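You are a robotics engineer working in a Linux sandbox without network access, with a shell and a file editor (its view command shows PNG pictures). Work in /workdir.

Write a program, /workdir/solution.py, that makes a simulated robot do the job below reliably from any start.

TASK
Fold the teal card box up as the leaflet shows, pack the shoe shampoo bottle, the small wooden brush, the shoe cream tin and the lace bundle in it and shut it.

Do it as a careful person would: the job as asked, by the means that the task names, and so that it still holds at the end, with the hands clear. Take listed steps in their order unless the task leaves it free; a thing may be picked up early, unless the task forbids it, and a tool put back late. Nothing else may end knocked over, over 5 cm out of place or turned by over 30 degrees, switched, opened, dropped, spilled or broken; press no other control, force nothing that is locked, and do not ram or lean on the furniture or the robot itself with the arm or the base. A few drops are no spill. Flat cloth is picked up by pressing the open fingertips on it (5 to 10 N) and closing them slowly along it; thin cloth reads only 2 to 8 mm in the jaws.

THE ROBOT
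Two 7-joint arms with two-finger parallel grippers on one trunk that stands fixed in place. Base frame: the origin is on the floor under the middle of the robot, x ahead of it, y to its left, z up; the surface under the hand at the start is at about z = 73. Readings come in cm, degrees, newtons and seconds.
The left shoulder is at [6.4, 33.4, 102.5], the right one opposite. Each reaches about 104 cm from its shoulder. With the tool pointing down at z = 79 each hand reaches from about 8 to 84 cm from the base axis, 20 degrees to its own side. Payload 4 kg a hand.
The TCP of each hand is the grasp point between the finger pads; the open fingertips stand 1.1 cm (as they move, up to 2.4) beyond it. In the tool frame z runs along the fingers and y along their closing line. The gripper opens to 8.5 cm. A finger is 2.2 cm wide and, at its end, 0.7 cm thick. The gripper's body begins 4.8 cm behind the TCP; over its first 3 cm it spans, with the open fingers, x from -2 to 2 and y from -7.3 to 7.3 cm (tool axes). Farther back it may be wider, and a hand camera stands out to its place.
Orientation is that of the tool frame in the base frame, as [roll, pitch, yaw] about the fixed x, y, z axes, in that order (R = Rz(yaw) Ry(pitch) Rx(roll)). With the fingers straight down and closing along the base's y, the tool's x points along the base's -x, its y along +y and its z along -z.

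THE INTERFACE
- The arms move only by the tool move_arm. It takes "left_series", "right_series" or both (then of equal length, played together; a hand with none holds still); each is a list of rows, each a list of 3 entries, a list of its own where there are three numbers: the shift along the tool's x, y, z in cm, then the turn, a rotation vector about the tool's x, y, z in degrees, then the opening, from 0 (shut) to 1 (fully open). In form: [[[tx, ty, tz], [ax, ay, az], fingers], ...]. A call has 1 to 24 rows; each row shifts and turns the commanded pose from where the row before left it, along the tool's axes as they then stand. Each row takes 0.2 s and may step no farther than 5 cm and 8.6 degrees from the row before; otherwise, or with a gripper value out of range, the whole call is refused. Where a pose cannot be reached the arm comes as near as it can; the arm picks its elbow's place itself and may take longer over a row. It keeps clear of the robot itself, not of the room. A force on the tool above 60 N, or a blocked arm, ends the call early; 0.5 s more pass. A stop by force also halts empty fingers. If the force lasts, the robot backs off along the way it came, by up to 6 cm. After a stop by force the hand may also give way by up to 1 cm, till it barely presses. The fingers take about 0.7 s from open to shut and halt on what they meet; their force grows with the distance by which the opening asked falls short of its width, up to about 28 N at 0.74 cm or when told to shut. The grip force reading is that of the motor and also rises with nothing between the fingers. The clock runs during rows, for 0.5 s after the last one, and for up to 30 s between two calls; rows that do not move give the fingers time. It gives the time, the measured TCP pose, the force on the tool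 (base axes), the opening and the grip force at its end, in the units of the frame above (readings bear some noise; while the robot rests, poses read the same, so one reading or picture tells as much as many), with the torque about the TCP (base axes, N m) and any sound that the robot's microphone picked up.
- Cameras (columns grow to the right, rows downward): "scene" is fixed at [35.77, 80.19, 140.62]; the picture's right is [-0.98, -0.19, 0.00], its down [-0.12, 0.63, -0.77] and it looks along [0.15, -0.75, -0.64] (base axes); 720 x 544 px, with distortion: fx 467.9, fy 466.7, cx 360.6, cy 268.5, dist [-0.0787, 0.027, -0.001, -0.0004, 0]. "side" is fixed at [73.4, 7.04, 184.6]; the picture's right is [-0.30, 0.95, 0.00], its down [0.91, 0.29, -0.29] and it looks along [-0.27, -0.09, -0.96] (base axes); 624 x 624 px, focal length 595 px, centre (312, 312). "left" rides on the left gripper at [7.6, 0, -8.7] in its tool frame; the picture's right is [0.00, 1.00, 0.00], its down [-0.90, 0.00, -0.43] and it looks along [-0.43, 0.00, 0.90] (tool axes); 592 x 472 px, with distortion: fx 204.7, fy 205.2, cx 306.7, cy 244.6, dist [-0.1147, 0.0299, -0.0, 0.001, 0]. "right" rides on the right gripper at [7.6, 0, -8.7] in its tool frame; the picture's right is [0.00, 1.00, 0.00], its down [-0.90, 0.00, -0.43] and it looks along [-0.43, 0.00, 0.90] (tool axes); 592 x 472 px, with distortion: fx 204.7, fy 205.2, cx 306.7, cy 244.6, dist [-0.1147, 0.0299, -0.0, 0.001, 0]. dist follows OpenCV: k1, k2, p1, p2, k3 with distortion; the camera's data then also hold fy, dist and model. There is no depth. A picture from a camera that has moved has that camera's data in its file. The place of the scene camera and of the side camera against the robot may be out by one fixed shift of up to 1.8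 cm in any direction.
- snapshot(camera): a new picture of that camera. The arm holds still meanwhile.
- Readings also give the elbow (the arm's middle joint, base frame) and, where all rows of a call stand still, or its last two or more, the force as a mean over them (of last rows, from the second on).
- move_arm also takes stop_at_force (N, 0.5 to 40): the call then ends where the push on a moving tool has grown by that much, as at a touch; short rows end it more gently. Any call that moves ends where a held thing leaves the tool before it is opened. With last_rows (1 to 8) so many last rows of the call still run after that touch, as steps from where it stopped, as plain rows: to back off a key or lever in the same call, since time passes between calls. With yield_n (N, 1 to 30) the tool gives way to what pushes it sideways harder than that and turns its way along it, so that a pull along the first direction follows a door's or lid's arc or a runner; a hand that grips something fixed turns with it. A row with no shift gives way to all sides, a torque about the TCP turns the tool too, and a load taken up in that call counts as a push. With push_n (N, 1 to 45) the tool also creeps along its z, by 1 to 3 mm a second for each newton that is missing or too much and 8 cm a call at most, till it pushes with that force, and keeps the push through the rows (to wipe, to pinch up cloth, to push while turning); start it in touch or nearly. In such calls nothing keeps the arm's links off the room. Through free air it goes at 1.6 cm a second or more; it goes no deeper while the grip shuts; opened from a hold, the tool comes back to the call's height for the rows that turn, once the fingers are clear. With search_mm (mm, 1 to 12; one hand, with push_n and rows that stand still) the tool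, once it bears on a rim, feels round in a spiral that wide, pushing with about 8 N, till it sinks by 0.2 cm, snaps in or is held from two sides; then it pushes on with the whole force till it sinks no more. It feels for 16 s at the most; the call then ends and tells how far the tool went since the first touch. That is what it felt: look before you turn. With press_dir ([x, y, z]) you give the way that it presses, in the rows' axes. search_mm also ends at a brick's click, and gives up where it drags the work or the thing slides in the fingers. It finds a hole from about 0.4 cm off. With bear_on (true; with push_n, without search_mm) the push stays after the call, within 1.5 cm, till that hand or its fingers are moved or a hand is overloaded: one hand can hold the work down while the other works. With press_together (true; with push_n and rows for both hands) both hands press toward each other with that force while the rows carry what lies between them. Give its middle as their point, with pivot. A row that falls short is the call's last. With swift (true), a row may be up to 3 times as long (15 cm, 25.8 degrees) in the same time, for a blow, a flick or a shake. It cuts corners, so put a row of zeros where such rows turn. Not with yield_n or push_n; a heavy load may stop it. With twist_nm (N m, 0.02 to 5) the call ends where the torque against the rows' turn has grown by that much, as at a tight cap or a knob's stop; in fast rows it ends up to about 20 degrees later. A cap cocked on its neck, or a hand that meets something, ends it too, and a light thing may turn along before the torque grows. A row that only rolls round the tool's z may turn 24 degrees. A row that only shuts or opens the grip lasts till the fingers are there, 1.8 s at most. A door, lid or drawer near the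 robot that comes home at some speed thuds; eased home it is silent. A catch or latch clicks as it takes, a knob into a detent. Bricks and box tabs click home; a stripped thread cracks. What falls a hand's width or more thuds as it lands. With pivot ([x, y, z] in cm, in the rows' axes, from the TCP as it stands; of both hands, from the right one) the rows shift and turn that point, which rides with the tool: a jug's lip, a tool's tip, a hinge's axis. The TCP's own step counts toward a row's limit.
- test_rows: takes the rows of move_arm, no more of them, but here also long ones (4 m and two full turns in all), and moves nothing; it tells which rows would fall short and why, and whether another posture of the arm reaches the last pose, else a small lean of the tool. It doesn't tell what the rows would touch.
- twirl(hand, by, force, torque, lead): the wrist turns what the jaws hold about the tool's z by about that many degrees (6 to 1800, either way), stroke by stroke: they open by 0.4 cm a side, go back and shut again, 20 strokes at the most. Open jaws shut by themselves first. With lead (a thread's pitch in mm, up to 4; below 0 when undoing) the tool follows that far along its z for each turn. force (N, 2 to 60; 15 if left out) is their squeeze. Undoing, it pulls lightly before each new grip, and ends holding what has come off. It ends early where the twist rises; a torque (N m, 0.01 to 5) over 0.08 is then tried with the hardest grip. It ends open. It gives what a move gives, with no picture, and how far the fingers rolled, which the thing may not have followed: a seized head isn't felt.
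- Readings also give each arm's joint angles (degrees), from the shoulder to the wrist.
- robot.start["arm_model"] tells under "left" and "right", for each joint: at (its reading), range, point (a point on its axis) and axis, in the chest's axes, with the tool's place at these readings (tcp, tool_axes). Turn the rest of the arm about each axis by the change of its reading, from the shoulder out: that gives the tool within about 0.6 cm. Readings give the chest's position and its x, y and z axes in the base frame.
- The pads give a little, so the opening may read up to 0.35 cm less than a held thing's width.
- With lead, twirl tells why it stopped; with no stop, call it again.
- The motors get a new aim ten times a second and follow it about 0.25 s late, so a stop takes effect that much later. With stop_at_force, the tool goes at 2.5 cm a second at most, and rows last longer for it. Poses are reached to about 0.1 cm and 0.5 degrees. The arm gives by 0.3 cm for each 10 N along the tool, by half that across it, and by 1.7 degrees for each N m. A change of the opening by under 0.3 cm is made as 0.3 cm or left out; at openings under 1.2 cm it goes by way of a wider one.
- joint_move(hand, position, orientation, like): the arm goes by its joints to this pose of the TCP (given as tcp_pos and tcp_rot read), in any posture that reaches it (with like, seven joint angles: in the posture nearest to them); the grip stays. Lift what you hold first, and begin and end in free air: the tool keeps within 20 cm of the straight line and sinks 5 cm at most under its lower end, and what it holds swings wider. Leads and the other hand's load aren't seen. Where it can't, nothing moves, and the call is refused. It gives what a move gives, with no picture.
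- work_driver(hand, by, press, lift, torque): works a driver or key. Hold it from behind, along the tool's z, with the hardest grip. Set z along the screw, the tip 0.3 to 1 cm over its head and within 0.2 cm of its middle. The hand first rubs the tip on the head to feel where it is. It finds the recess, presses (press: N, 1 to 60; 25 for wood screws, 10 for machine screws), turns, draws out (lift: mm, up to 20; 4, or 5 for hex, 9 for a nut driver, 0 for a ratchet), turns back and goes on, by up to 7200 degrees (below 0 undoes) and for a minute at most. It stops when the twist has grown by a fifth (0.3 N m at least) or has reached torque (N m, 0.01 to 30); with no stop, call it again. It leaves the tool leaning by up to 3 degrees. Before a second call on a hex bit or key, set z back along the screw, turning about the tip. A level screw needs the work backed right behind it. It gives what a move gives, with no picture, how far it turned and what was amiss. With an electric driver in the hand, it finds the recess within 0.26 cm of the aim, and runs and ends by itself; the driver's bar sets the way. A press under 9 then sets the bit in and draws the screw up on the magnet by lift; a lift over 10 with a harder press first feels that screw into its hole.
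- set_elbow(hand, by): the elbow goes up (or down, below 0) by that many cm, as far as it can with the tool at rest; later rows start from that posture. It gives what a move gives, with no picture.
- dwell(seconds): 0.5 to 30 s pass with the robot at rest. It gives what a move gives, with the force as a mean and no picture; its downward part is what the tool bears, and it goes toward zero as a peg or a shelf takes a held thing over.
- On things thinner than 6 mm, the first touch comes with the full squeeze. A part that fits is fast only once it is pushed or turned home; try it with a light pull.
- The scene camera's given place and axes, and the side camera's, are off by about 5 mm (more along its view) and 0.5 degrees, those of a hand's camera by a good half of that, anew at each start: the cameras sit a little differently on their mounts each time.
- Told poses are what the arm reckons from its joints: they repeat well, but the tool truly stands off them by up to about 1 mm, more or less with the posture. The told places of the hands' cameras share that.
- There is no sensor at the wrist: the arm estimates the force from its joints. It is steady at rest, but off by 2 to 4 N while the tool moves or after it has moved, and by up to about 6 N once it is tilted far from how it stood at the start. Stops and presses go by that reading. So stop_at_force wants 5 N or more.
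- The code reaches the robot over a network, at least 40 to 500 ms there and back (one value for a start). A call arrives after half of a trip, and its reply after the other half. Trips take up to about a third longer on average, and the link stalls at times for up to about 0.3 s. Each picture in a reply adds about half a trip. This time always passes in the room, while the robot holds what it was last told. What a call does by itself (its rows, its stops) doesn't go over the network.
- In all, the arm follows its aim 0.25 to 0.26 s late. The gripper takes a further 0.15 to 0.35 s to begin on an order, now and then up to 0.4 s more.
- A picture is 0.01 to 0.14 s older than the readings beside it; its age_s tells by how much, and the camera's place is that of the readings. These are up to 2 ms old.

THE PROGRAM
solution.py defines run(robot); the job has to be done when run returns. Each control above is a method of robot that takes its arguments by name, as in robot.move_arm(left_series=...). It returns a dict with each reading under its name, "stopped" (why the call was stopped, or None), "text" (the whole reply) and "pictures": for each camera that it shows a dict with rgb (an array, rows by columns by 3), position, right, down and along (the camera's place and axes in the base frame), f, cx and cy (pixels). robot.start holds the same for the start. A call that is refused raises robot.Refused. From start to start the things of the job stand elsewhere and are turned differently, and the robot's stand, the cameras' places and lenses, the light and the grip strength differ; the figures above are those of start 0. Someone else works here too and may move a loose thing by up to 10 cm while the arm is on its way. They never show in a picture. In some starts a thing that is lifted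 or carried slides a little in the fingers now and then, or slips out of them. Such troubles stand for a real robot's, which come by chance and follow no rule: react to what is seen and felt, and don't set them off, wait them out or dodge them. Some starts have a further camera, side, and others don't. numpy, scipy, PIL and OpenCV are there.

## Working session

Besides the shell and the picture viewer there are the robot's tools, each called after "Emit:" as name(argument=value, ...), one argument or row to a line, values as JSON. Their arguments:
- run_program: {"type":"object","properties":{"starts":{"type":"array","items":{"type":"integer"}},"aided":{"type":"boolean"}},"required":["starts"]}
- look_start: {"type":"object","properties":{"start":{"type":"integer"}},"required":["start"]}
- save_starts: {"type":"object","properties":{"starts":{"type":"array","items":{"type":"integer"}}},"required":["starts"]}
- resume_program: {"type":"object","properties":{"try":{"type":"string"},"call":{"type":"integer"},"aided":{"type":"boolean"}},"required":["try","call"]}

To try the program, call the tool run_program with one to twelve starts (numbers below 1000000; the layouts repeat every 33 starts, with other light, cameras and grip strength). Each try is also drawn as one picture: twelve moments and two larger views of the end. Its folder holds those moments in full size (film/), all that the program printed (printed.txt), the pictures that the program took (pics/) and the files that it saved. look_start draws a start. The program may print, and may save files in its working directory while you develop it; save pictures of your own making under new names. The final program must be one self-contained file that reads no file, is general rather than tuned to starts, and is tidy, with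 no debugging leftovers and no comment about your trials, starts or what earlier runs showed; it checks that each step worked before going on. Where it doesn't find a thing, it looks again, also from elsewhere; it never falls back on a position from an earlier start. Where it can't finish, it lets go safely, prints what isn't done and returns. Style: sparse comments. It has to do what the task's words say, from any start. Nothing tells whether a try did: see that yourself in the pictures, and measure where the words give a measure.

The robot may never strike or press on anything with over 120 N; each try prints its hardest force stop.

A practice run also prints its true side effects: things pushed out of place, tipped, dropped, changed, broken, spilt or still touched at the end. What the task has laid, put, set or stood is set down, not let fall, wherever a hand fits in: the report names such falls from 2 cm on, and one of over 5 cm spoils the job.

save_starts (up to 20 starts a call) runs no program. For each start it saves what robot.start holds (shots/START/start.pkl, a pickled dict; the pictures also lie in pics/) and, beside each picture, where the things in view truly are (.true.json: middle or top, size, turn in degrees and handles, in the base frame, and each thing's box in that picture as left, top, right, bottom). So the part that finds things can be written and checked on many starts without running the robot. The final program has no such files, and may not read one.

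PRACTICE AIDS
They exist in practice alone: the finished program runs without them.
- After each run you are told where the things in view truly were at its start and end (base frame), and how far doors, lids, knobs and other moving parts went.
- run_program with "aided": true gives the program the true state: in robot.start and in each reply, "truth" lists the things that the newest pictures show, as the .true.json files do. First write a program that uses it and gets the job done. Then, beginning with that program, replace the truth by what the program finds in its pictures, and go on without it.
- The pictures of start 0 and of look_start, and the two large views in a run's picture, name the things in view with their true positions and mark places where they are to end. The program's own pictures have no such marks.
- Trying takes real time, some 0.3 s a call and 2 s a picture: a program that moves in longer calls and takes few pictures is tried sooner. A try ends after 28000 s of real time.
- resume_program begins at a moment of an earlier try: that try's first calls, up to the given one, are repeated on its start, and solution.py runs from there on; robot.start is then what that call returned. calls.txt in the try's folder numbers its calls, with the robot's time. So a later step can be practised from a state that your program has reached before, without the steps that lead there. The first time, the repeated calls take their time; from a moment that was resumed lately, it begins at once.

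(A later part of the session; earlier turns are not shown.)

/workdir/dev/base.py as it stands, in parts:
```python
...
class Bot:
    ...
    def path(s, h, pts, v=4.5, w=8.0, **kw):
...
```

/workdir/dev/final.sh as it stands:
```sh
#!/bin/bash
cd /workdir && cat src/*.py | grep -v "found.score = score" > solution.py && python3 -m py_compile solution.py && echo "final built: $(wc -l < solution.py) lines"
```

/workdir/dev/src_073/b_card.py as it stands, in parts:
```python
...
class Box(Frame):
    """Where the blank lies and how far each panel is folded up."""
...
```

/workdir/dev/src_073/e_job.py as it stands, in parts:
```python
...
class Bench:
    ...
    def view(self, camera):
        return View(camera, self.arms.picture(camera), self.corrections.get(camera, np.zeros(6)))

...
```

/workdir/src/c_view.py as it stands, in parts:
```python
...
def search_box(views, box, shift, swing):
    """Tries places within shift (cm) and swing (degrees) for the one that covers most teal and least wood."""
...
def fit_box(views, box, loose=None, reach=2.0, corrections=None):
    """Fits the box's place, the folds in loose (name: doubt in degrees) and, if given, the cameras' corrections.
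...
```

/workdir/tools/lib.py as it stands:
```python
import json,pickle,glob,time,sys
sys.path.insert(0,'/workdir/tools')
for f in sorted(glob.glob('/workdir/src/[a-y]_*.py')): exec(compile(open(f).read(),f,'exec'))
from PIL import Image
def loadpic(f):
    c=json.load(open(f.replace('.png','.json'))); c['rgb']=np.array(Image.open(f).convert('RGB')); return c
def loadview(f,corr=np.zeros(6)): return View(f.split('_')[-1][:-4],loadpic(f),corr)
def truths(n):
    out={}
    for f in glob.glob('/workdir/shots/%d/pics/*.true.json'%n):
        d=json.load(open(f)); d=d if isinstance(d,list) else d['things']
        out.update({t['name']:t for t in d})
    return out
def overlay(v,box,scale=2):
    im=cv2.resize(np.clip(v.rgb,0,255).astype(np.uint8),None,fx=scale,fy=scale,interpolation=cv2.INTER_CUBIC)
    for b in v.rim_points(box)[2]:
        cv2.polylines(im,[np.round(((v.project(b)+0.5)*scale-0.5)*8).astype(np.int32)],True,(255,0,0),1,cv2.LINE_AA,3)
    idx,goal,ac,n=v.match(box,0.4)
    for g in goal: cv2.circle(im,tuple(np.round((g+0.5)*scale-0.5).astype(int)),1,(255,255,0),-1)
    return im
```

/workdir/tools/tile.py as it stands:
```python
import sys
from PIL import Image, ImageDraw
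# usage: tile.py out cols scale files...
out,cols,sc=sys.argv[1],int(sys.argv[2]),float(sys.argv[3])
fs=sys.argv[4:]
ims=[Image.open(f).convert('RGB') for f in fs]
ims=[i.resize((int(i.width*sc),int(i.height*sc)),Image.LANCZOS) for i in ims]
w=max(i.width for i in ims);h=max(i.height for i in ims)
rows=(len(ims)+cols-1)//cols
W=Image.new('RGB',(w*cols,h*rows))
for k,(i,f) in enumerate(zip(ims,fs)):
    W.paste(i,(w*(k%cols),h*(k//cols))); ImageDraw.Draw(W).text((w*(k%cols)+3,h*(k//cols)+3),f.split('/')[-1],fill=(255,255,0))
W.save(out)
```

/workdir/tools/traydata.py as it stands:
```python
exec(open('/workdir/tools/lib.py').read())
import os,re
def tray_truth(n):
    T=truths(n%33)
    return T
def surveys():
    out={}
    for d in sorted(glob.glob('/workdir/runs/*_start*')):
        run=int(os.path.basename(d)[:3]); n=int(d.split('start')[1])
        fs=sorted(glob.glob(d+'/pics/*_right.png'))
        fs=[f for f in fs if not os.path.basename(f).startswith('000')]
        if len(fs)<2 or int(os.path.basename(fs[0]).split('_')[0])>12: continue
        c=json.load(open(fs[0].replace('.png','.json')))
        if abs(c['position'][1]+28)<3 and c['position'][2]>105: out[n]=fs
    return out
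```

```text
truly, at the start (base frame, cm): teal card box middle [58.8, 26.9, 73.1], turned 155.0 degrees; shoe shampoo bottle middle [55.3, -27.9, 74.4], turned 90.0 degrees; teal card box inside top [58.8, 26.8, 73.3], turned 155.0 degrees; small wooden brush middle [61.9, -28.0, 74.5], turned 85.0 degrees; shoe cream tin middle [68.9, -28.2, 74.4], turned 88.0 degrees; lace bundle middle [75.8, -28.5, 74.3], turned 92.0 degrees; teal card box back wall middle [53.7, 16.0, 73.1], turned to -0.0 degrees (shut 90.0, open 0.0); teal card box lid middle [48.8, 5.5, 73.1], turned to 0.0 degrees (shut 90.0, open 0.0); teal card box left lid wing middle [59.5, 0.1, 73.1], turned to 0.0 degrees (shut 90.0, open 0.0); teal card box left back ear middle [65.7, 10.7, 73.1], turned to 0.0 degrees (shut 90.0, open 0.0); cream goods tray middle [65.3, -28.1, 73.6], turned 88.0 degrees; teal card box right lid wing middle [37.8, 10.3, 73.1], turned to 0.0 degrees (shut 90.0, open 0.0); teal card box right back ear middle [42.0, 21.8, 73.1], turned to 0.0 degrees (shut 90.0, open 0.0); teal card box lid flap middle [44.1, -4.5, 73.1], turned to 0.0 degrees (shut 90.0, open 0.0); teal card box left side middle [70.7, 21.4, 73.1], turned to 0.0 degrees (shut 90.0, open 0.0); teal card box right side middle [47.0, 32.4, 73.1], turned to 0.0 degrees (shut 90.0, open 0.0)
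truly, at the end (base frame, cm): teal card box middle [58.8, 26.9, 73.1], turned 155.0 degrees; shoe shampoo bottle middle [55.3, -27.9, 74.4], turned 90.0 degrees; teal card box inside top [58.8, 26.8, 73.3], turned 155.0 degrees; small wooden brush middle [61.9, -28.0, 74.5], turned 85.0 degrees; shoe cream tin middle [68.9, -28.2, 74.4], turned 88.0 degrees; lace bundle middle [75.8, -28.5, 74.3], turned 92.0 degrees; cream goods tray middle [65.3, -28.1, 73.6], turned 88.0 degrees; teal card box right front ear middle [52.0, 43.1, 73.1], turned to -0.0 degrees (shut 90.0, open 0.0); teal card box right side middle [47.0, 32.4, 73.1], turned to 0.0 degrees (shut 90.0, open 0.0); teal card box left lid wing middle [59.5, 0.1, 73.1], turned to 0.0 degrees (shut 90.0, open 0.0); teal card box inner wall middle [66.7, 43.7, 73.1], turned to -0.0 degrees (shut 90.0, open 0.0); teal card box wall top middle [65.3, 40.8, 73.1], turned to -0.0 degrees (shut 90.0, open 0.0); teal card box front wall middle [63.9, 37.8, 73.1], turned to -0.0 degrees (shut 90.0, open 0.0); teal card box lid flap middle [44.1, -4.5, 73.1], turned to 0.0 degrees (shut 90.0, open 0.0); teal card box right back ear middle [42.0, 21.8, 73.1], turned to 0.0 degrees (shut 90.0, open 0.0); teal card box lid middle [48.8, 5.5, 73.1], turned to 0.0 degrees (shut 90.0, open 0.0)
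truly, parts that move: teal card box back wall turns from 90 (shut) to 0 (open) degrees: -0 at the start, -0 to -0 on the way, -0 at the end; teal card box lid turns from 90 (shut) to 0 (open) degrees: 0 at the start, 0 to 0 on the way, 0 at the end; teal card box left lid wing turns from 90 (shut) to 0 (open) degrees: 0 at the start, 0 to 0 on the way, 0 at the end; teal card box left back ear turns from 90 (shut) to 0 (open) degrees: 0 at the start, 0 to 0 on the way, 0 at the end; teal card box right lid wing turns from 90 (shut) to 0 (open) degrees: 0 at the start, 0 to 0 on the way, 0 at the end; teal card box right back ear turns from 90 (shut) to 0 (open) degrees: 0 at the start, 0 to 0 on the way, 0 at the end; teal card box lid flap turns from 90 (shut) to 0 (open) degrees: 0 at the start, 0 to 0 on the way, 0 at the end; teal card box left side turns from 90 (shut) to 0 (open) degrees: 0 at the start, 0 to 0 on the way, 0 at the end

start 346: the program ran to its end; ended at 39 s after 20 calls; force stops 0; side effects: none; picture: runs/074_start346/film.png
truly, at the start (base frame, cm): teal card box middle [56.8, 26.4, 73.1], turned 151.0 degrees; shoe shampoo bottle middle [57.5, -29.7, 74.4], turned 104.0 degrees; teal card box inside top [56.8, 26.2, 73.3], turned 151.0 degrees; small wooden brush middle [64.0, -28.3, 74.5], turned 99.0 degrees; shoe cream tin middle [70.8, -26.8, 74.4], turned 102.0 degrees; lace bundle middle [77.6, -25.4, 74.3], turned 106.0 degrees; cream goods tray middle [67.3, -27.6, 73.6], turned 102.0 degrees; teal card box back wall middle [51.0, 15.8, 73.1], turned to -0.0 degrees (shut 90.0, open 0.0); teal card box lid middle [45.5, 5.6, 73.1], turned to -0.0 degrees (shut 90.0, open 0.0); teal card box left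 back ear middle [62.6, 9.8, 73.1], turned to 0.0 degrees (shut 90.0, open 0.0); teal card box left lid wing middle [55.8, -0.4, 73.1], turned to 0.0 degrees (shut 90.0, open 0.0); teal card box right back ear middle [39.7, 22.3, 73.1], turned to 0.0 degrees (shut 90.0, open 0.0); teal card box left side middle [68.3, 20.1, 73.1], turned to 0.0 degrees (shut 90.0, open 0.0); teal card box right lid wing middle [34.8, 11.1, 73.1], turned to 0.0 degrees (shut 90.0, open 0.0); teal card box right side middle [45.4, 32.6, 73.1], turned to 0.0 degrees (shut 90.0, open 0.0); teal card box lid flap middle [40.1, -4.1, 73.1], turned to 0.0 degrees (shut 90.0, open 0.0)
truly, at the end (base frame, cm): teal card box middle [56.8, 26.4, 73.1], turned 151.0 degrees; shoe shampoo bottle middle [57.5, -29.7, 74.4], turned 104.0 degrees; teal card box inside top [56.8, 26.2, 73.3], turned 151.0 degrees; small wooden brush middle [64.0, -28.3, 74.5], turned 99.0 degrees; shoe cream tin middle [70.8, -26.8, 74.4], turned 102.0 degrees; lace bundle middle [77.6, -25.4, 74.3], turned 106.0 degrees; cream goods tray middle [67.3, -27.6, 73.6], turned 102.0 degrees; teal card box right front ear middle [51.1, 42.9, 73.1], turned to -0.0 degrees (shut 90.0, open 0.0); teal card box right side middle [45.4, 32.6, 73.1], turned to 0.0 degrees (shut 90.0, open 0.0); teal card box left lid wing middle [55.8, -0.4, 73.1], turned to 0.0 degrees (shut 90.0, open 0.0); teal card box inner wall middle [65.7, 42.6, 73.1], turned to -0.0 degrees (shut 90.0, open 0.0); teal card box wall top middle [64.2, 39.8, 73.1], turned to -0.0 degrees (shut 90.0, open 0.0); teal card box front wall middle [62.6, 36.9, 73.1], turned to -0.0 degrees (shut 90.0, open 0.0); teal card box lid flap middle [40.1, -4.1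, 73.1], turned to 0.0 degrees (shut 90.0, open 0.0); teal card box right back ear middle [39.7, 22.3, 73.1], turned to 0.0 degrees (shut 90.0, open 0.0); teal card box left back ear middle [62.6, 9.8, 73.1], turned to 0.0 degrees (shut 90.0, open 0.0)
truly, parts that move: teal card box back wall turns from 90 (shut) to 0 (open) degrees: -0 at the start, -0 to -0 on the way, -0 at the end; teal card box lid turns from 90 (shut) to 0 (open) degrees: -0 at the start, -0 to -0 on the way, -0 at the end; teal card box left back ear turns from 90 (shut) to 0 (open) degrees: 0 at the start, 0 to 0 on the way, 0 at the end; teal card box left lid wing turns from 90 (shut) to 0 (open) degrees: 0 at the start, 0 to 0 on the way, 0 at the end; teal card box right back ear turns from 90 (shut) to 0 (open) degrees: 0 at the start, 0 to 0 on the way, 0 at the end; teal card box left side turns from 90 (shut) to 0 (open) degrees: 0 at the start, 0 to 0 on the way, 0 at the end; teal card box right lid wing turns from 90 (shut) to 0 (open) degrees: 0 at the start, 0 to 0 on the way, 0 at the end; teal card box right side turns from 90 (shut) to 0 (open) degrees: 0 at the start, 0 to 0 on the way, 0 at the end

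start 350: the program ran to its end; ended at 42 s after 19 calls; force stops 0; side effects: none; picture: runs/074_start350/film.png
truly, at the start (base frame, cm): teal card box middle [61.3, 22.4, 73.1], turned 151.0 degrees; shoe shampoo bottle middle [84.5, -27.6, 74.4], turned -89.0 degrees; teal card box inside top [61.2, 22.3, 73.3], turned 151.0 degrees; small wooden brush middle [77.9, -27.6, 74.5], turned -94.0 degrees; shoe cream tin middle [70.9, -27.4, 74.4], turned -91.0 degrees; lace bundle middle [64.0, -27.3, 74.3], turned -87.0 degrees; teal card box right back ear middle [44.2, 18.5, 73.1], turned to 0.0 degrees (shut 90.0, open 0.0); teal card box right lid wing middle [39.2, 7.3, 73.1], turned to 0.0 degrees (shut 90.0, open 0.0); teal card box back wall middle [55.4, 11.9, 73.1], turned to -0.0 degrees (shut 90.0, open 0.0); teal card box lid middle [49.8, 1.8, 73.1], turned to -0.0 degrees (shut 90.0, open 0.0); teal card box right side middle [49.9, 28.8, 73.1], turned to 0.0 degrees (shut 90.0, open 0.0); teal card box lid flap middle [44.4, -7.9, 73.1], turned to 0.0 degrees (shut 90.0, open 0.0); teal card box left back ear middle [67.0, 5.8, 73.1], turned to 0.0 degrees (shut 90.0, open 0.0); teal card box left lid wing middle [60.1, -4.4, 73.1], turned to 0.0 degrees (shut 90.0, open 0.0); cream goods tray middle [74.5, -27.5, 73.6], turned -91.0 degrees; teal card box right front ear middle [55.6, 39.1, 73.1], turned to -0.0 degrees (shut 90.0, open 0.0)
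truly, at the end (base frame, cm): teal card box middle [61.3, 22.4, 73.1], turned 151.0 degrees; shoe shampoo bottle middle [84.5, -27.6, 74.4], turned -89.0 degrees; teal card box inside top [61.2, 22.3, 73.3], turned 151.0 degrees; small wooden brush middle [77.9, -27.6, 74.5], turned -94.0 degrees; shoe cream tin middle [70.9, -27.4, 74.4], turned -91.0 degrees; lace bundle middle [64.0, -27.3, 74.3], turned -87.0 degrees; cream goods tray middle [74.5, -27.5, 73.6], turned -91.0 degrees; teal card box left lid wing middle [60.1, -4.4, 73.1], turned to 0.0 degrees (shut 90.0, open 0.0); teal card box right front ear middle [55.6, 39.1, 73.1], turned to -0.0 degrees (shut 90.0, open 0.0); teal card box lid flap middle [44.4, -7.9, 73.1], turned to 0.0 degrees (shut 90.0, open 0.0); teal card box right side middle [49.9, 28.8, 73.1], turned to 0.0 degrees (shut 90.0, open 0.0); teal card box left back ear middle [67.0, 5.8, 73.1], turned to 0.0 degrees (shut 90.0, open 0.0); teal card box lid middle [49.8, 1.8, 73.1], turned to -0.0 degrees (shut 90.0, open 0.0); teal card box inner wall middle [70.3, 38.6, 73.1], turned to 0.0 degrees (shut 90.0, open 0.0); teal card box wall top middle [68.8, 35.8, 73.1], turned to 0.0 degrees (shut 90.0, open 0.0); teal card box front wall middle [67.2, 33.0, 73.1], turned to -0.0 degrees (shut 90.0, open 0.0)
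truly, parts that move: teal card box right back ear turns from 90 (shut) to 0 (open) degrees: 0 at the start, 0 to 0 on the way, 0 at the end; teal card box right lid wing turns from 90 (shut) to 0 (open) degrees: 0 at the start, 0 to 0 on the way, 0 at the end; teal card box back wall turns from 90 (shut) to 0 (open) degrees: -0 at the start, -0 to -0 on the way, -0 at the end; teal card box lid turns from 90 (shut) to 0 (open) degrees: -0 at the start, -0 to -0 on the way, -0 at the end; teal card box right side turns from 90 (shut) to 0 (open) degrees: 0 at the start, 0 to 0 on the way, 0 at the end; teal card box lid flap turns from 90 (shut) to 0 (open) degrees: 0 at the start, 0 to 0 on the way, 0 at the end; teal card box left back ear turns from 90 (shut) to 0 (open) degrees: 0 at the start, 0 to 0 on the way, 0 at the end; teal card box left lid wing turns from 90 (shut) to 0 (open) degrees: 0 at the start, 0 to 0 on the way, 0 at the end

start 352: the program ran to its end; ended at 42 s after 21 calls; force stops 0; side effects: none; picture: runs/074_start352/film.png
truly, at the start (base frame, cm): teal card box middle [52.6, 9.8, 73.1], turned 168.0 degrees; shoe shampoo bottle middle [64.4, -32.3, 74.4], turned 10.0 degrees; teal card box inside top [52.5, 9.6, 73.3], turned 168.0 degrees; small wooden brush middle [65.4, -38.8, 74.5], turned 5.0 degrees; shoe cream tin middle [66.4, -45.7, 74.4], turned 8.0 degrees; lace bundle middle [67.4, -52.5, 74.3], turned 12.0 degrees; teal card box back wall middle [50.1, -2.1, 73.1], turned to -0.0 degrees (shut 90.0, open 0.0); teal card box lid flap middle [45.6, -24.3, 73.1], turned to 0.0 degrees (shut 90.0, open 0.0); teal card box left back ear middle [63.0, -4.4, 73.1], turned to 0.0 degrees (shut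 90.0, open 0.0); teal card box left side middle [65.4, 7.1, 73.1], turned to 0.0 degrees (shut 90.0, open 0.0); teal card box right back ear middle [37.4, 0.9, 73.1], turned to 0.0 degrees (shut 90.0, open 0.0); teal card box lid middle [47.8, -13.4, 73.1], turned to 0.0 degrees (shut 90.0, open 0.0); teal card box right side middle [39.8, 12.4, 73.1], turned to 0.0 degrees (shut 90.0, open 0.0); teal card box front wall middle [55.0, 21.6, 73.1], turned to -0.0 degrees (shut 90.0, open 0.0); teal card box left lid wing middle [59.5, -16.2, 73.1], turned to 0.0 degrees (shut 90.0, open 0.0); teal card box left front ear middle [67.7, 18.6, 73.1], turned to -0.0 degrees (shut 90.0, open 0.0)
truly, at the end (base frame, cm): teal card box middle [52.6, 9.8, 73.1], turned 168.0 degrees; shoe shampoo bottle middle [64.4, -32.3, 74.4], turned 10.0 degrees; teal card box inside top [52.5, 9.6, 73.3], turned 168.0 degrees; small wooden brush middle [65.4, -38.8, 74.5], turned 5.0 degrees; shoe cream tin middle [66.4, -45.7, 74.4], turned 8.0 degrees; lace bundle middle [67.4, -52.5, 74.3], turned 12.0 degrees; cream goods tray middle [65.9, -42.2, 73.6], turned 8.0 degrees; teal card box lid flap middle [45.6, -24.3, 73.1], turned to 0.0 degrees (shut 90.0, open 0.0); teal card box left lid wing middle [59.5, -16.2, 73.1], turned to 0.0 degrees (shut 90.0, open 0.0); teal card box inner wall middle [56.3, 27.9, 73.1], turned to -0.0 degrees (shut 90.0, open 0.0); teal card box right front ear middle [42.1, 23.9, 73.1], turned to -0.0 degrees (shut 90.0, open 0.0); teal card box lid middle [47.8, -13.4, 73.1], turned to 0.0 degrees (shut 90.0, open 0.0); teal card box wall top middle [55.6, 24.8, 73.1], turned to -0.0 degrees (shut 90.0, open 0.0); teal card box front wall middle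 [55.0, 21.6, 73.1], turned to -0.0 degrees (shut 90.0, open 0.0); teal card box left back ear middle [63.0, -4.4, 73.1], turned to 0.0 degrees (shut 90.0, open 0.0)
truly, parts that move: teal card box back wall turns from 90 (shut) to 0 (open) degrees: -0 at the start, -0 to -0 on the way, -0 at the end; teal card box lid flap turns from 90 (shut) to 0 (open) degrees: 0 at the start, 0 to 0 on the way, 0 at the end; teal card box left back ear turns from 90 (shut) to 0 (open) degrees: 0 at the start, 0 to 0 on the way, 0 at the end; teal card box left side turns from 90 (shut) to 0 (open) degrees: 0 at the start, 0 to 0 on the way, 0 at the end; teal card box right back ear turns from 90 (shut) to 0 (open) degrees: 0 at the start, 0 to 0 on the way, 0 at the end; teal card box lid turns from 90 (shut) to 0 (open) degrees: 0 at the start, 0 to 0 on the way, 0 at the end; teal card box right side turns from 90 (shut) to 0 (open) degrees: 0 at the start, 0 to 0 on the way, 0 at the end; teal card box front wall turns from 90 (shut) to 0 (open) degrees: -0 at the start, -0 to -0 on the way, -0 at the end

start 356: the program crashed; ended at 62 s after 32 calls; force stops 0; side effects: none; picture: runs/074_start356/film.png
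truly, at the start (base frame, cm): teal card box middle [62.1, 16.3, 73.1], turned 173.0 degrees; shoe shampoo bottle middle [53.5, -31.1, 74.4], turned 78.0 degrees; teal card box inside top [62.0, 16.2, 73.3], turned 173.0 degrees; small wooden brush middle [59.9, -32.7, 74.5], turned 73.0 degrees; shoe cream tin middle [66.7, -34.4, 74.4], turned 76.0 degrees; lace bundle middle [73.4, -36.1, 74.3], turned 80.0 degrees; teal card box right back ear middle [47.6, 6.3, 73.1], turned to 0.0 degrees (shut 90.0, open 0.0); teal card box back wall middle [60.5, 4.4, 73.1], turned to -0.0 degrees (shut 90.0, open 0.0); teal card box right side middle [49.1, 18.0, 73.1], turned to 0.0 degrees (shut 90.0, open 0.0); cream goods tray middle [63.2, -33.5, 73.6], turned 76.0 degrees; teal card box right lid wing middle [47.1, -5.9, 73.1], turned to 0.0 degrees (shut 90.0, open 0.0); teal card box lid middle [59.1, -7.1, 73.1], turned to 0.0 degrees (shut 90.0, open 0.0); teal card box lid flap middle [57.7, -18.1, 73.1], turned to 0.0 degrees (shut 90.0, open 0.0); teal card box right front ear middle [50.6, 29.7, 73.1], turned to -0.0 degrees (shut 90.0, open 0.0); teal card box left back ear middle [73.5, 3.0, 73.1], turned to 0.0 degrees (shut 90.0, open 0.0); teal card box front wall middle [63.6, 28.3, 73.1], turned to -0.0 degrees (shut 90.0, open 0.0)
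truly, at the end (base frame, cm): teal card box middle [62.1, 16.3, 73.1], turned 173.0 degrees; shoe shampoo bottle middle [53.5, -31.1, 74.4], turned 78.0 degrees; teal card box inside top [62.0, 16.2, 73.3], turned 173.0 degrees; small wooden brush middle [59.9, -32.7, 74.5], turned 73.0 degrees; shoe cream tin middle [66.7, -34.4, 74.4], turned 76.0 degrees; lace bundle middle [73.4, -36.1, 74.3], turned 80.0 degrees; teal card box lid flap middle [57.7, -18.1, 73.1], turned to 0.0 degrees (shut 90.0, open 0.0); teal card box back wall middle [60.5, 4.4, 73.1], turned to -0.0 degrees (shut 90.0, open 0.0); teal card box lid middle [59.1, -7.1, 73.1], turned to 0.0 degrees (shut 90.0, open 0.0); teal card box right lid wing middle [47.1, -5.9, 73.1], turned to 0.0 degrees (shut 90.0, open 0.0); cream goods tray middle [63.2, -33.5, 73.6], turned 76.0 degrees; teal card box right back ear middle [47.6, 6.3, 73.1], turned to 0.0 degrees (shut 90.0, open 0.0); teal card box right side middle [49.1, 18.0, 73.1], turned to 0.0 degrees (shut 90.0, open 0.0); teal card box left back ear middle [73.5, 3.0, 73.1], turned to 0.0 degrees (shut 90.0, open 0.0); teal card box left side middle [75.0, 14.7, 73.1], turned to 0.0 degrees (shut 90.0, open 0.0); teal card box left lid wing middle [70.9, -9.0, 73.1], turned to 0.0 degrees (shut 90.0, open 0.0)
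truly, parts that move: teal card box right back ear turns from 90 (shut) to 0 (open) degrees: 0 at the start, 0 to 0 on the way, 0 at the end; teal card box back wall turns from 90 (shut) to 0 (open) degrees: -0 at the start, -0 to -0 on the way, -0 at the end; teal card box right side turns from 90 (shut) to 0 (open) degrees: 0 at the start, 0 to 0 on the way, 0 at the end; teal card box right lid wing turns from 90 (shut) to 0 (open) degrees: 0 at the start, 0 to 0 on the way, 0 at the end; teal card box lid turns from 90 (shut) to 0 (open) degrees: 0 at the start, 0 to 0 on the way, 0 at the end; teal card box lid flap turns from 90 (shut) to 0 (open) degrees: 0 at the start, 0 to 0 on the way, 0 at the end; teal card box right front ear turns from 90 (shut) to 0 (open) degrees: -0 at the start, -0 to -0 on the way, -0 at the end; teal card box left back ear turns from 90 (shut) to 0 (open) degrees: 0 at the start, 0 to 0 on the way, 0 at the end
Traceback (most recent call last):
  File "solution.py", line 1551, in run
    job.survey()
    ~~~~~~~~~~^^
  File "solution.py", line 818, in survey
    raise Trouble('the tray is nowhere to be seen' if measured else 'the blank cannot be measured')
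<run_path>.Trouble: the blank cannot be measured

start 357: the program ran to its end; ended at 31 s after 19 calls; force stops 0; side effects: none; picture: runs/074_start357/film.png
truly, at the start (base frame, cm): teal card box middle [62.0, 26.7, 73.1], turned 147.0 degrees; shoe shampoo bottle middle [82.4, -44.4, 74.4], turned -165.0 degrees; teal card box inside top [61.9, 26.6, 73.3], turned 147.0 degrees; small wooden brush middle [80.9, -37.9, 74.5], turned -170.0 degrees; shoe cream tin middle [79.3, -31.1, 74.4], turned -167.0 degrees; lace bundle middle [77.8, -24.4, 74.3], turned -163.0 degrees; teal card box back wall middle [55.5, 16.5, 73.1], turned to -0.0 degrees (shut 90.0, open 0.0); teal card box right back ear middle [44.7, 23.9, 73.1], turned to 0.0 degrees (shut 90.0, open 0.0); teal card box lid middle [49.3, 6.8, 73.1], turned to -0.0 degrees (shut 90.0, open 0.0); teal card box right lid wing middle [39.0, 13.0, 73.1], turned to 0.0 degrees (shut 90.0, open 0.0); teal card box right side middle [51.0, 33.8, 73.1], turned to 0.0 degrees (shut 90.0, open 0.0); teal card box left back ear middle [66.6, 9.8, 73.1], turned to 0.0 degrees (shut 90.0, open 0.0); teal card box left lid wing middle [59.1, 0.0, 73.1], turned to 0.0 degrees (shut 90.0, open 0.0); teal card box left side middle [73.0, 19.6, 73.1], turned to -0.0 degrees (shut 90.0, open 0.0); teal card box lid flap middle [43.3, -2.5, 73.1], turned to 0.0 degrees (shut 90.0, open 0.0); teal card box right front ear middle [57.4, 43.7, 73.1], turned to -0.0 degrees (shut 90.0, open 0.0)
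truly, at the end (base frame, cm): teal card box middle [62.0, 26.7, 73.1], turned 147.0 degrees; shoe shampoo bottle middle [82.4, -44.4, 74.4], turned -165.0 degrees; teal card box inside top [61.9, 26.6, 73.3], turned 147.0 degrees; small wooden brush middle [80.9, -37.9, 74.5], turned -170.0 degrees; shoe cream tin middle [79.3, -31.1, 74.4], turned -167.0 degrees; lace bundle middle [77.8, -24.4, 74.3], turned -163.0 degrees; cream goods tray middle [80.1, -34.6, 73.6], turned -167.0 degrees; teal card box right front ear middle [57.4, 43.7, 73.1], turned to -0.0 degrees (shut 90.0, open 0.0); teal card box right side middle [51.0, 33.8, 73.1], turned to 0.0 degrees (shut 90.0, open 0.0); teal card box front wall middle [68.6, 36.9, 73.1], turned to -0.0 degrees (shut 90.0, open 0.0); teal card box wall top middle [70.3, 39.6, 73.1], turned to 0.0 degrees (shut 90.0, open 0.0); teal card box inner wall middle [72.0, 42.3, 73.1], turned to 0.0 degrees (shut 90.0, open 0.0); teal card box right back ear middle [44.7, 23.9, 73.1], turned to 0.0 degrees (shut 90.0, open 0.0); teal card box left lid wing middle [59.1, 0.0, 73.1], turned to 0.0 degrees (shut 90.0, open 0.0); teal card box left back ear middle [66.6, 9.8, 73.1], turned to 0.0 degrees (shut 90.0, open 0.0); teal card box back wall middle [55.5, 16.5, 73.1], turned to -0.0 degrees (shut 90.0, open 0.0)
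truly, parts that move: teal card box back wall turns from 90 (shut) to 0 (open) degrees: -0 at the start, -0 to -0 on the way, -0 at the end; teal card box right back ear turns from 90 (shut) to 0 (open) degrees: 0 at the start, 0 to 0 on the way, 0 at the end; teal card box lid turns from 90 (shut) to 0 (open) degrees: -0 at the start, -0 to -0 on the way, -0 at the end; teal card box right lid wing turns from 90 (shut) to 0 (open) degrees: 0 at the start, 0 to 0 on the way, 0 at the end; teal card box right side turns from 90 (shut) to 0 (open) degrees: 0 at the start, 0 to 0 on the way, 0 at the end; teal card box left back ear turns from 90 (shut) to 0 (open) degrees: 0 at the start, 0 to 0 on the way, 0 at the end; teal card box left lid wing turns from 90 (shut) to 0 (open) degrees: 0 at the start, 0 to 0 on the way, 0 at the end; teal card box left side turns from 90 (shut) to 0 (open) degrees: -0 at the start, -0 to -0 on the way, -0 at the end

start 359: the program ran to its end; ended at 36 s after 19 calls; force stops 0; side effects: none; picture: runs/074_start359/film.png
truly, at the start (base frame, cm): teal card box middle [58.5, 6.3, 73.1], turned -168.0 degrees; shoe shampoo bottle middle [66.2, -42.9, 74.4], turned -99.0 degrees; teal card box inside top [58.6, 6.1, 73.3], turned -168.0 degrees; small wooden brush middle [59.7, -41.7, 74.5], turned -104.0 degrees; shoe cream tin middle [52.9, -40.3, 74.4], turned -101.0 degrees; lace bundle middle [46.1, -39.0, 74.3], turned -97.0 degrees; teal card box right side middle [45.8, 3.5, 73.1], turned to 0.0 degrees (shut 90.0, open 0.0); cream goods tray middle [56.4, -41.0, 73.6], turned -101.0 degrees; teal card box right front ear middle [43.3, 15.0, 73.1], turned to -0.0 degrees (shut 90.0,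 open 0.0); teal card box right back ear middle [48.3, -8.0, 73.1], turned to 0.0 degrees (shut 90.0, open 0.0); teal card box front wall middle [56.0, 18.1, 73.1], turned to -0.0 degrees (shut 90.0, open 0.0); teal card box back wall middle [61.1, -5.5, 73.1], turned to -0.0 degrees (shut 90.0, open 0.0); teal card box wall top middle [55.3, 21.2, 73.1], turned to -0.0 degrees (shut 90.0, open 0.0); teal card box inner wall middle [54.6, 24.3, 73.1], turned to -0.0 degrees (shut 90.0, open 0.0); teal card box right lid wing middle [51.9, -19.7, 73.1], turned to 0.0 degrees (shut 90.0, open 0.0); teal card box lid flap middle [65.9, -27.7, 73.1], turned to 0.0 degrees (shut 90.0, open 0.0)
truly, at the end (base frame, cm): teal card box middle [58.5, 6.3, 73.1], turned -168.0 degrees; shoe shampoo bottle middle [66.2, -42.9, 74.4], turned -99.0 degrees; teal card box inside top [58.6, 6.1, 73.3], turned -168.0 degrees; small wooden brush middle [59.7, -41.7, 74.5], turned -104.0 degrees; shoe cream tin middle [52.9, -40.3, 74.4], turned -101.0 degrees; lace bundle middle [46.1, -39.0, 74.3], turned -97.0 degrees; cream goods tray middle [56.4, -41.0, 73.6], turned -101.0 degrees; teal card box lid flap middle [65.9, -27.7, 73.1], turned to 0.0 degrees (shut 90.0, open 0.0); teal card box right lid wing middle [51.9, -19.7, 73.1], turned to 0.0 degrees (shut 90.0, open 0.0); teal card box lid middle [63.6, -16.8, 73.1], turned to 0.0 degrees (shut 90.0, open 0.0); teal card box right back ear middle [48.3, -8.0, 73.1], turned to 0.0 degrees (shut 90.0, open 0.0); teal card box inner wall middle [54.6, 24.3, 73.1], turned to -0.0 degrees (shut 90.0, open 0.0); teal card box left lid wing middle [75.4, -14.6, 73.1], turned to 0.0 degrees (shut 90.0, open 0.0); teal card box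 back wall middle [61.1, -5.5, 73.1], turned to -0.0 degrees (shut 90.0, open 0.0); teal card box wall top middle [55.3, 21.2, 73.1], turned to -0.0 degrees (shut 90.0, open 0.0); teal card box front wall middle [56.0, 18.1, 73.1], turned to -0.0 degrees (shut 90.0, open 0.0)
truly, parts that move: teal card box right side turns from 90 (shut) to 0 (open) degrees: 0 at the start, 0 to 0 on the way, 0 at the end; teal card box right front ear turns from 90 (shut) to 0 (open) degrees: -0 at the start, -0 to -0 on the way, -0 at the end; teal card box right back ear turns from 90 (shut) to 0 (open) degrees: 0 at the start, 0 to 0 on the way, 0 at the end; teal card box front wall turns from 90 (shut) to 0 (open) degrees: -0 at the start, -0 to -0 on the way, -0 at the end; teal card box back wall turns from 90 (shut) to 0 (open) degrees: -0 at the start, -0 to -0 on the way, -0 at the end; teal card box wall top turns from 90 (shut) to 0 (open) degrees: -0 at the start, -0 to -0 on the way, -0 at the end; teal card box inner wall turns from 90 (shut) to 0 (open) degrees: -0 at the start, -0 to -0 on the way, -0 at the end; teal card box right lid wing turns from 90 (shut) to 0 (open) degrees: 0 at the start, 0 to 0 on the way, 0 at the end

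start 361: the program ran to its end; ended at 34 s after 19 calls; force stops 0; side effects: none; picture: runs/074_start361/film.png
truly, at the start (base frame, cm): teal card box middle [55.6, 28.1, 73.1], turned 30.0 degrees; shoe shampoo bottle middle [74.7, -23.5, 74.4], turned -53.0 degrees; teal card box inside top [55.6, 28.3, 73.3], turned 30.0 degrees; small wooden brush middle [69.3, -27.3, 74.5], turned -58.0 degrees; shoe cream tin middle [63.6, -31.3, 74.4], turned -55.0 degrees; lace bundle middle [57.9, -35.3, 74.3], turned -51.0 degrees; cream goods tray middle [66.5, -29.3, 73.6], turned -55.0 degrees; teal card box left front ear middle [50.3, 11.4, 73.1], turned to -0.0 degrees (shut 90.0, open 0.0); teal card box left side middle [44.4, 21.5, 73.1], turned to 0.0 degrees (shut 90.0, open 0.0); teal card box front wall middle [61.7, 17.7, 73.1], turned to -0.0 degrees (shut 90.0, open 0.0); teal card box wall top middle [63.4, 14.9, 73.1], turned to 0.0 degrees (shut 90.0, open 0.0); teal card box inner wall middle [65.0, 12.1, 73.1], turned to 0.0 degrees (shut 90.0, open 0.0); teal card box left back ear middle [38.4, 31.7, 73.1], turned to 0.0 degrees (shut 90.0, open 0.0); teal card box back wall middle [49.5, 38.5, 73.1], turned to -0.0 degrees (shut 90.0, open 0.0)
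truly, at the end (base frame, cm): teal card box middle [55.6, 28.1, 73.1], turned 30.0 degrees; shoe shampoo bottle middle [74.7, -23.5, 74.4], turned -53.0 degrees; teal card box inside top [55.6, 28.3, 73.3], turned 30.0 degrees; small wooden brush middle [69.3, -27.3, 74.5], turned -58.0 degrees; shoe cream tin middle [63.6, -31.3, 74.4], turned -55.0 degrees; lace bundle middle [57.9, -35.3, 74.3], turned -51.0 degrees; cream goods tray middle [66.5, -29.3, 73.6], turned -55.0 degrees; teal card box lid middle [43.7, 48.5, 73.1], turned to 0.0 degrees (shut 90.0, open 0.0); teal card box right lid wing middle [53.9, 54.9, 73.1], turned to 0.0 degrees (shut 90.0, open 0.0); teal card box lid flap middle [38.1, 58.1, 73.1], turned to 0.0 degrees (shut 90.0, open 0.0); teal card box back wall middle [49.5, 38.5, 73.1], turned to -0.0 degrees (shut 90.0, open 0.0); teal card box left lid wing middle [33.2, 42.8, 73.1], turned to 0.0 degrees (shut 90.0, open 0.0); teal card box right back ear middle [61.0, 44.8, 73.1], turned to 0.0 degrees (shut 90.0, open 0.0); teal card box left back ear middle [38.4, 31.7, 73.1], turned to 0.0 degrees (shut 90.0, open 0.0); teal card box right side middle [66.9, 34.7, 73.1], turned to -0.0 degrees (shut 90.0, open 0.0); teal card box left side middle [44.4, 21.5, 73.1], turned to 0.0 degrees (shut 90.0, open 0.0)
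truly, parts that move: teal card box left front ear turns from 90 (shut) to 0 (open) degrees: -0 at the start, -0 to -0 on the way, -0 at the end; teal card box left side turns from 90 (shut) to 0 (open) degrees: 0 at the start, 0 to 0 on the way, 0 at the end; teal card box front wall turns from 90 (shut) to 0 (open) degrees: -0 at the start, -0 to -0 on the way, -0 at the end; teal card box wall top turns from 90 (shut) to 0 (open) degrees: 0 at the start, 0 to 0 on the way, 0 at the end; teal card box inner wall turns from 90 (shut) to 0 (open) degrees: 0 at the start, 0 to 0 on the way, 0 at the end; teal card box left back ear turns from 90 (shut) to 0 (open) degrees: 0 at the start, 0 to 0 on the way, 0 at the end; teal card box back wall turns from 90 (shut) to 0 (open) degrees: -0 at the start, -0 to -0 on the way, -0 at the end; teal card box right lid wing turns from 90 (shut) to 0 (open) degrees: 0 at the start, 0 to 0 on the way, 0 at the end

start 362: the program ran to its end; ended at 42 s after 20 calls; force stops 0; side effects: none; picture: runs/074_start362/film.png
truly, at the start (base frame, cm): teal card box middle [55.7, 11.0, 73.1], turned 149.0 degrees; shoe shampoo bottle middle [56.6, -40.0, 74.4], turned 106.0 degrees; teal card box inside top [55.6, 10.9, 73.3], turned 149.0 degrees; small wooden brush middle [63.0, -38.2, 74.5], turned 101.0 degrees; shoe cream tin middle [69.8, -36.5, 74.4], turned 104.0 degrees; lace bundle middle [76.5, -34.8, 74.3], turned 108.0 degrees; teal card box left back ear middle [60.8, -5.8, 73.1], turned to 0.0 degrees (shut 90.0, open 0.0); teal card box back wall middle [49.5, 0.6, 73.1], turned to -0.0 degrees (shut 90.0, open 0.0); teal card box left side middle [66.9, 4.3, 73.1], turned to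 -0.0 degrees (shut 90.0, open 0.0); teal card box left lid wing middle [53.6, -15.7, 73.1], turned to 0.0 degrees (shut 90.0, open 0.0); teal card box lid middle [43.5, -9.3, 73.1], turned to 0.0 degrees (shut 90.0, open 0.0); teal card box right back ear middle [38.4, 7.6, 73.1], turned to 0.0 degrees (shut 90.0, open 0.0); teal card box lid flap middle [37.8, -18.8, 73.1], turned to 0.0 degrees (shut 90.0, open 0.0); teal card box left front ear middle [72.9, 14.4, 73.1], turned to -0.0 degrees (shut 90.0, open 0.0); teal card box front wall middle [61.9, 21.4, 73.1], turned to -0.0 degrees (shut 90.0, open 0.0); teal card box right side middle [44.5, 17.7, 73.1], turned to 0.0 degrees (shut 90.0, open 0.0)
truly, at the end (base frame, cm): teal card box middle [55.7, 11.0, 73.1], turned 149.0 degrees; shoe shampoo bottle middle [56.6, -40.0, 74.4], turned 106.0 degrees; teal card box inside top [55.6, 10.9, 73.3], turned 149.0 degrees; small wooden brush middle [63.0, -38.2, 74.5], turned 101.0 degrees; shoe cream tin middle [69.8, -36.5, 74.4], turned 104.0 degrees; lace bundle middle [76.5, -34.8, 74.3], turned 108.0 degrees; cream goods tray middle [66.3, -37.4, 73.6], turned 104.0 degrees; teal card box left lid wing middle [53.6, -15.7, 73.1], turned to 0.0 degrees (shut 90.0, open 0.0); teal card box left back ear middle [60.8, -5.8, 73.1], turned to 0.0 degrees (shut 90.0, open 0.0); teal card box right front ear middle [50.5, 27.8, 73.1], turned to 0.0 degrees (shut 90.0, open 0.0); teal card box lid flap middle [37.8, -18.8, 73.1], turned to 0.0 degrees (shut 90.0, open 0.0); teal card box lid middle [43.5, -9.3, 73.1], turned to 0.0 degrees (shut 90.0, open 0.0); teal card box inner wall middle [65.2, 26.9, 73.1], turned to -0.0 degrees (shut 90.0, open 0.0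); teal card box wall top middle [63.6, 24.1, 73.1], turned to -0.0 degrees (shut 90.0, open 0.0); teal card box right side middle [44.5, 17.7, 73.1], turned to 0.0 degrees (shut 90.0, open 0.0); teal card box front wall middle [61.9, 21.4, 73.1], turned to -0.0 degrees (shut 90.0, open 0.0)
truly, parts that move: teal card box left back ear turns from 90 (shut) to 0 (open) degrees: 0 at the start, 0 to 0 on the way, 0 at the end; teal card box back wall turns from 90 (shut) to 0 (open) degrees: -0 at the start, -0 to -0 on the way, -0 at the end; teal card box left side turns from 90 (shut) to 0 (open) degrees: -0 at the start, -0 to -0 on the way, -0 at the end; teal card box left lid wing turns from 90 (shut) to 0 (open) degrees: 0 at the start, 0 to 0 on the way, 0 at the end; teal card box lid turns from 90 (shut) to 0 (open) degrees: 0 at the start, 0 to 0 on the way, 0 at the end; teal card box right back ear turns from 90 (shut) to 0 (open) degrees: 0 at the start, 0 to 0 on the way, 0 at the end; teal card box lid flap turns from 90 (shut) to 0 (open) degrees: 0 at the start, 0 to 0 on the way, 0 at the end; teal card box left front ear turns from 90 (shut) to 0 (open) degrees: -0 at the start, -0 to -0 on the way, -0 at the end
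```

```bash
cd /workdir; dev/final.sh; P=runs/074_start356/pics; ls $P | grep png; python3 tools/tile.py view/a.png 2 1.1 $P/004_left.png $P/009_left.png $P/005_right.png $P/010_right.png
```

```text
final built: 1550 lines
000_left.png
000_right.png
000_scene.png
000_side.png
004_left.png
005_right.png
009_left.png
010_right.png
014_left.png
015_right.png
019_left.png
020_right.png
024_left.png
025_right.png
029_left.png
030_right.png
034_left.png
035_right.png
039_left.png
040_right.png
```

View /workdir/view/a.png

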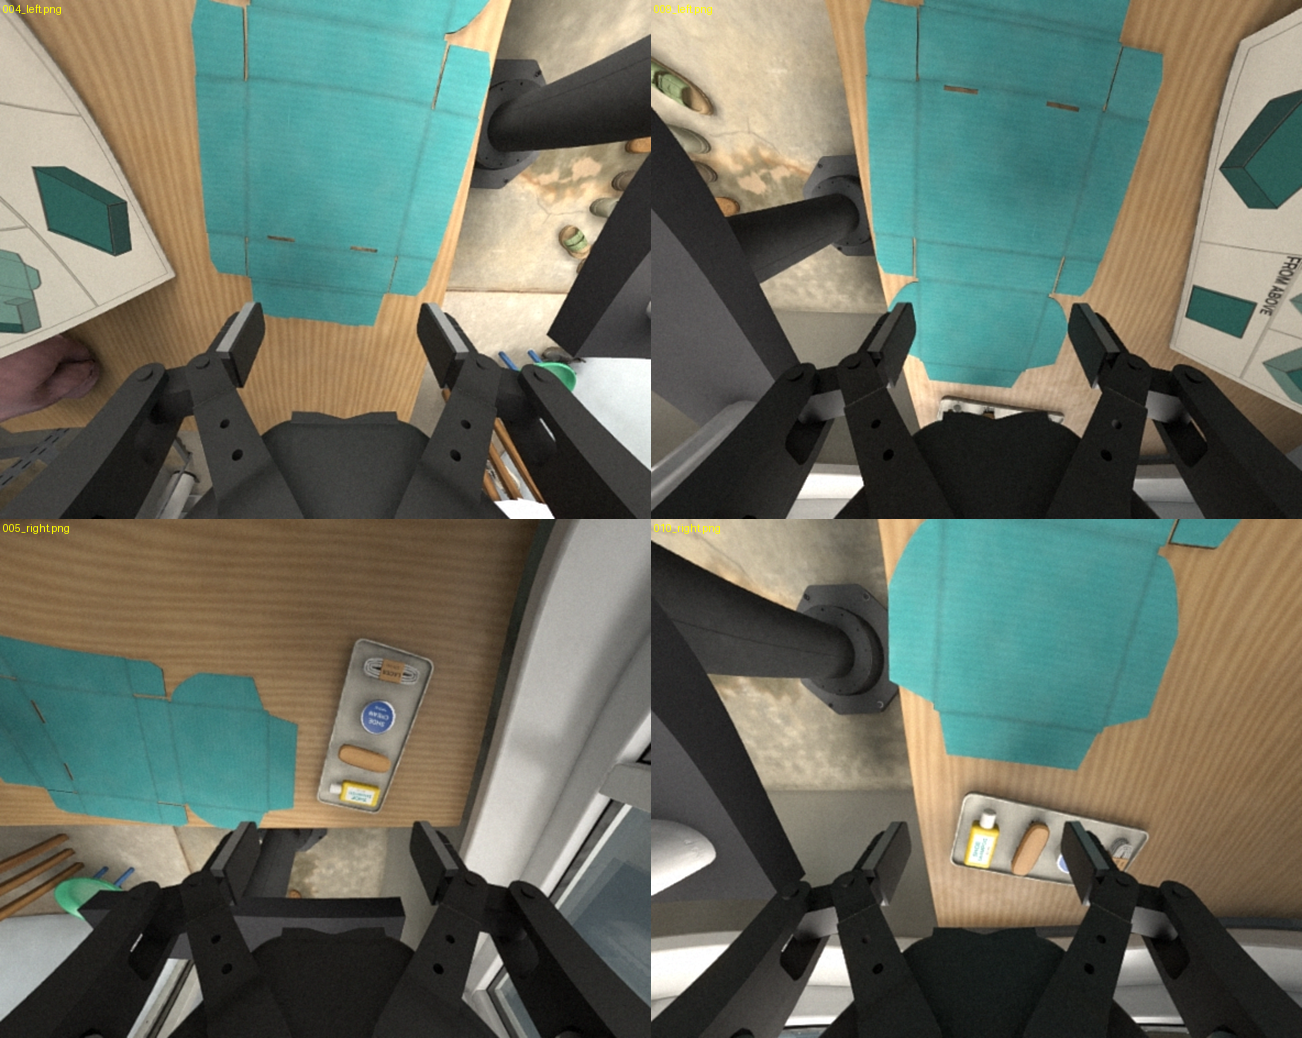

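```bash
cd /workdir; cat > tools/blanktest.py <<'E'
exec(open('/workdir/tools/traydata.py').read())
def fb(views):
    guesses = [search_box(views, Box(56, 18, yaw), 32, 90) for yaw in (0, 180)]
    fits = [fit_box(views, guess, corrections={view.camera: None for view in views}) for guess in guesses]
    return guesses,fits
n=int(sys.argv[1]); fs=surveys()[n]; d=os.path.dirname(fs[0]); T=truths(n%33)['teal card box']; print(T['centre'],T['yaw'])
for f in sorted(glob.glob(d+'/*_left.png'))[1:5]:
    for g,b in zip(*fb([loadview(f)])): print(f[-12:],'guess',g.origin[:2].round(1),round(g.yaw,1),'fit',b.origin[:2].round(1),round(b.yaw,1),'seen %.0f share %.2f'%(b.seen,b.share))
E
python3 tools/blanktest.py 356; python3 tools/blanktest.py 224
```

```text
[62.1, 16.3, 73.1] 173.0
004_left.png guess [60.   0.5] -6.4 fit [60.3  0. ] -5.0 seen 37 share 0.32
004_left.png guess [60. 18.] 130.0 fit [59.2 17.3] 130.2 seen 13 share 0.11
009_left.png guess [60.8  1.2] -10.0 fit [60.   1.2] -10.4 seen 44 share 0.28
009_left.png guess [63.2 16.5] 171.8 fit [62.3 16.5] 172.5 seen 143 share 0.91
014_left.png guess [60.   1.2] -4.7 fit [60.2  0. ] -5.1 seen 36 share 0.31
014_left.png guess [60. 18.] 130.0 fit [59.  17.4] 129.6 seen 10 share 0.08
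019_left.png guess [60.8  1.2] -10.0 fit [60.   1.2] -10.4 seen 45 share 0.28
019_left.png guess [62.5 16.5] 171.8 fit [62.2 16.5] 172.5 seen 145 share 0.92
[62.1, 16.3, 73.1] 173.0
004_left.png guess [60.8  1.2] -4.7 fit [60.6  0.1] -5.0 seen 35 share 0.30
004_left.png guess [62.5 17. ] 174.7 fit [62.2 16.4] 172.6 seen 114 share 1.00
009_left.png guess [60.  1.] -10.0 fit [59.7  1. ] -10.2 seen 44 share 0.27
009_left.png guess [62.2 16.5] 172.9 fit [61.9 16.3] 172.7 seen 141 share 0.89
017_left.png guess [59.8  1.2] -9.3 fit [61.3  0.2] -5.8 seen 30 share 0.26
017_left.png guess [61.5 15. ] 144.2 fit [60.9 14.9] 143.2 seen 5 share 0.04
024_left.png guess [38.   8.2] -44.2 fit [38.5  8.7] -42.2 seen 6 share 0.04
024_left.png guess [53.5 19.5] 180.0 fit [53.6 18.5] 179.8 seen 73 share 0.66
```

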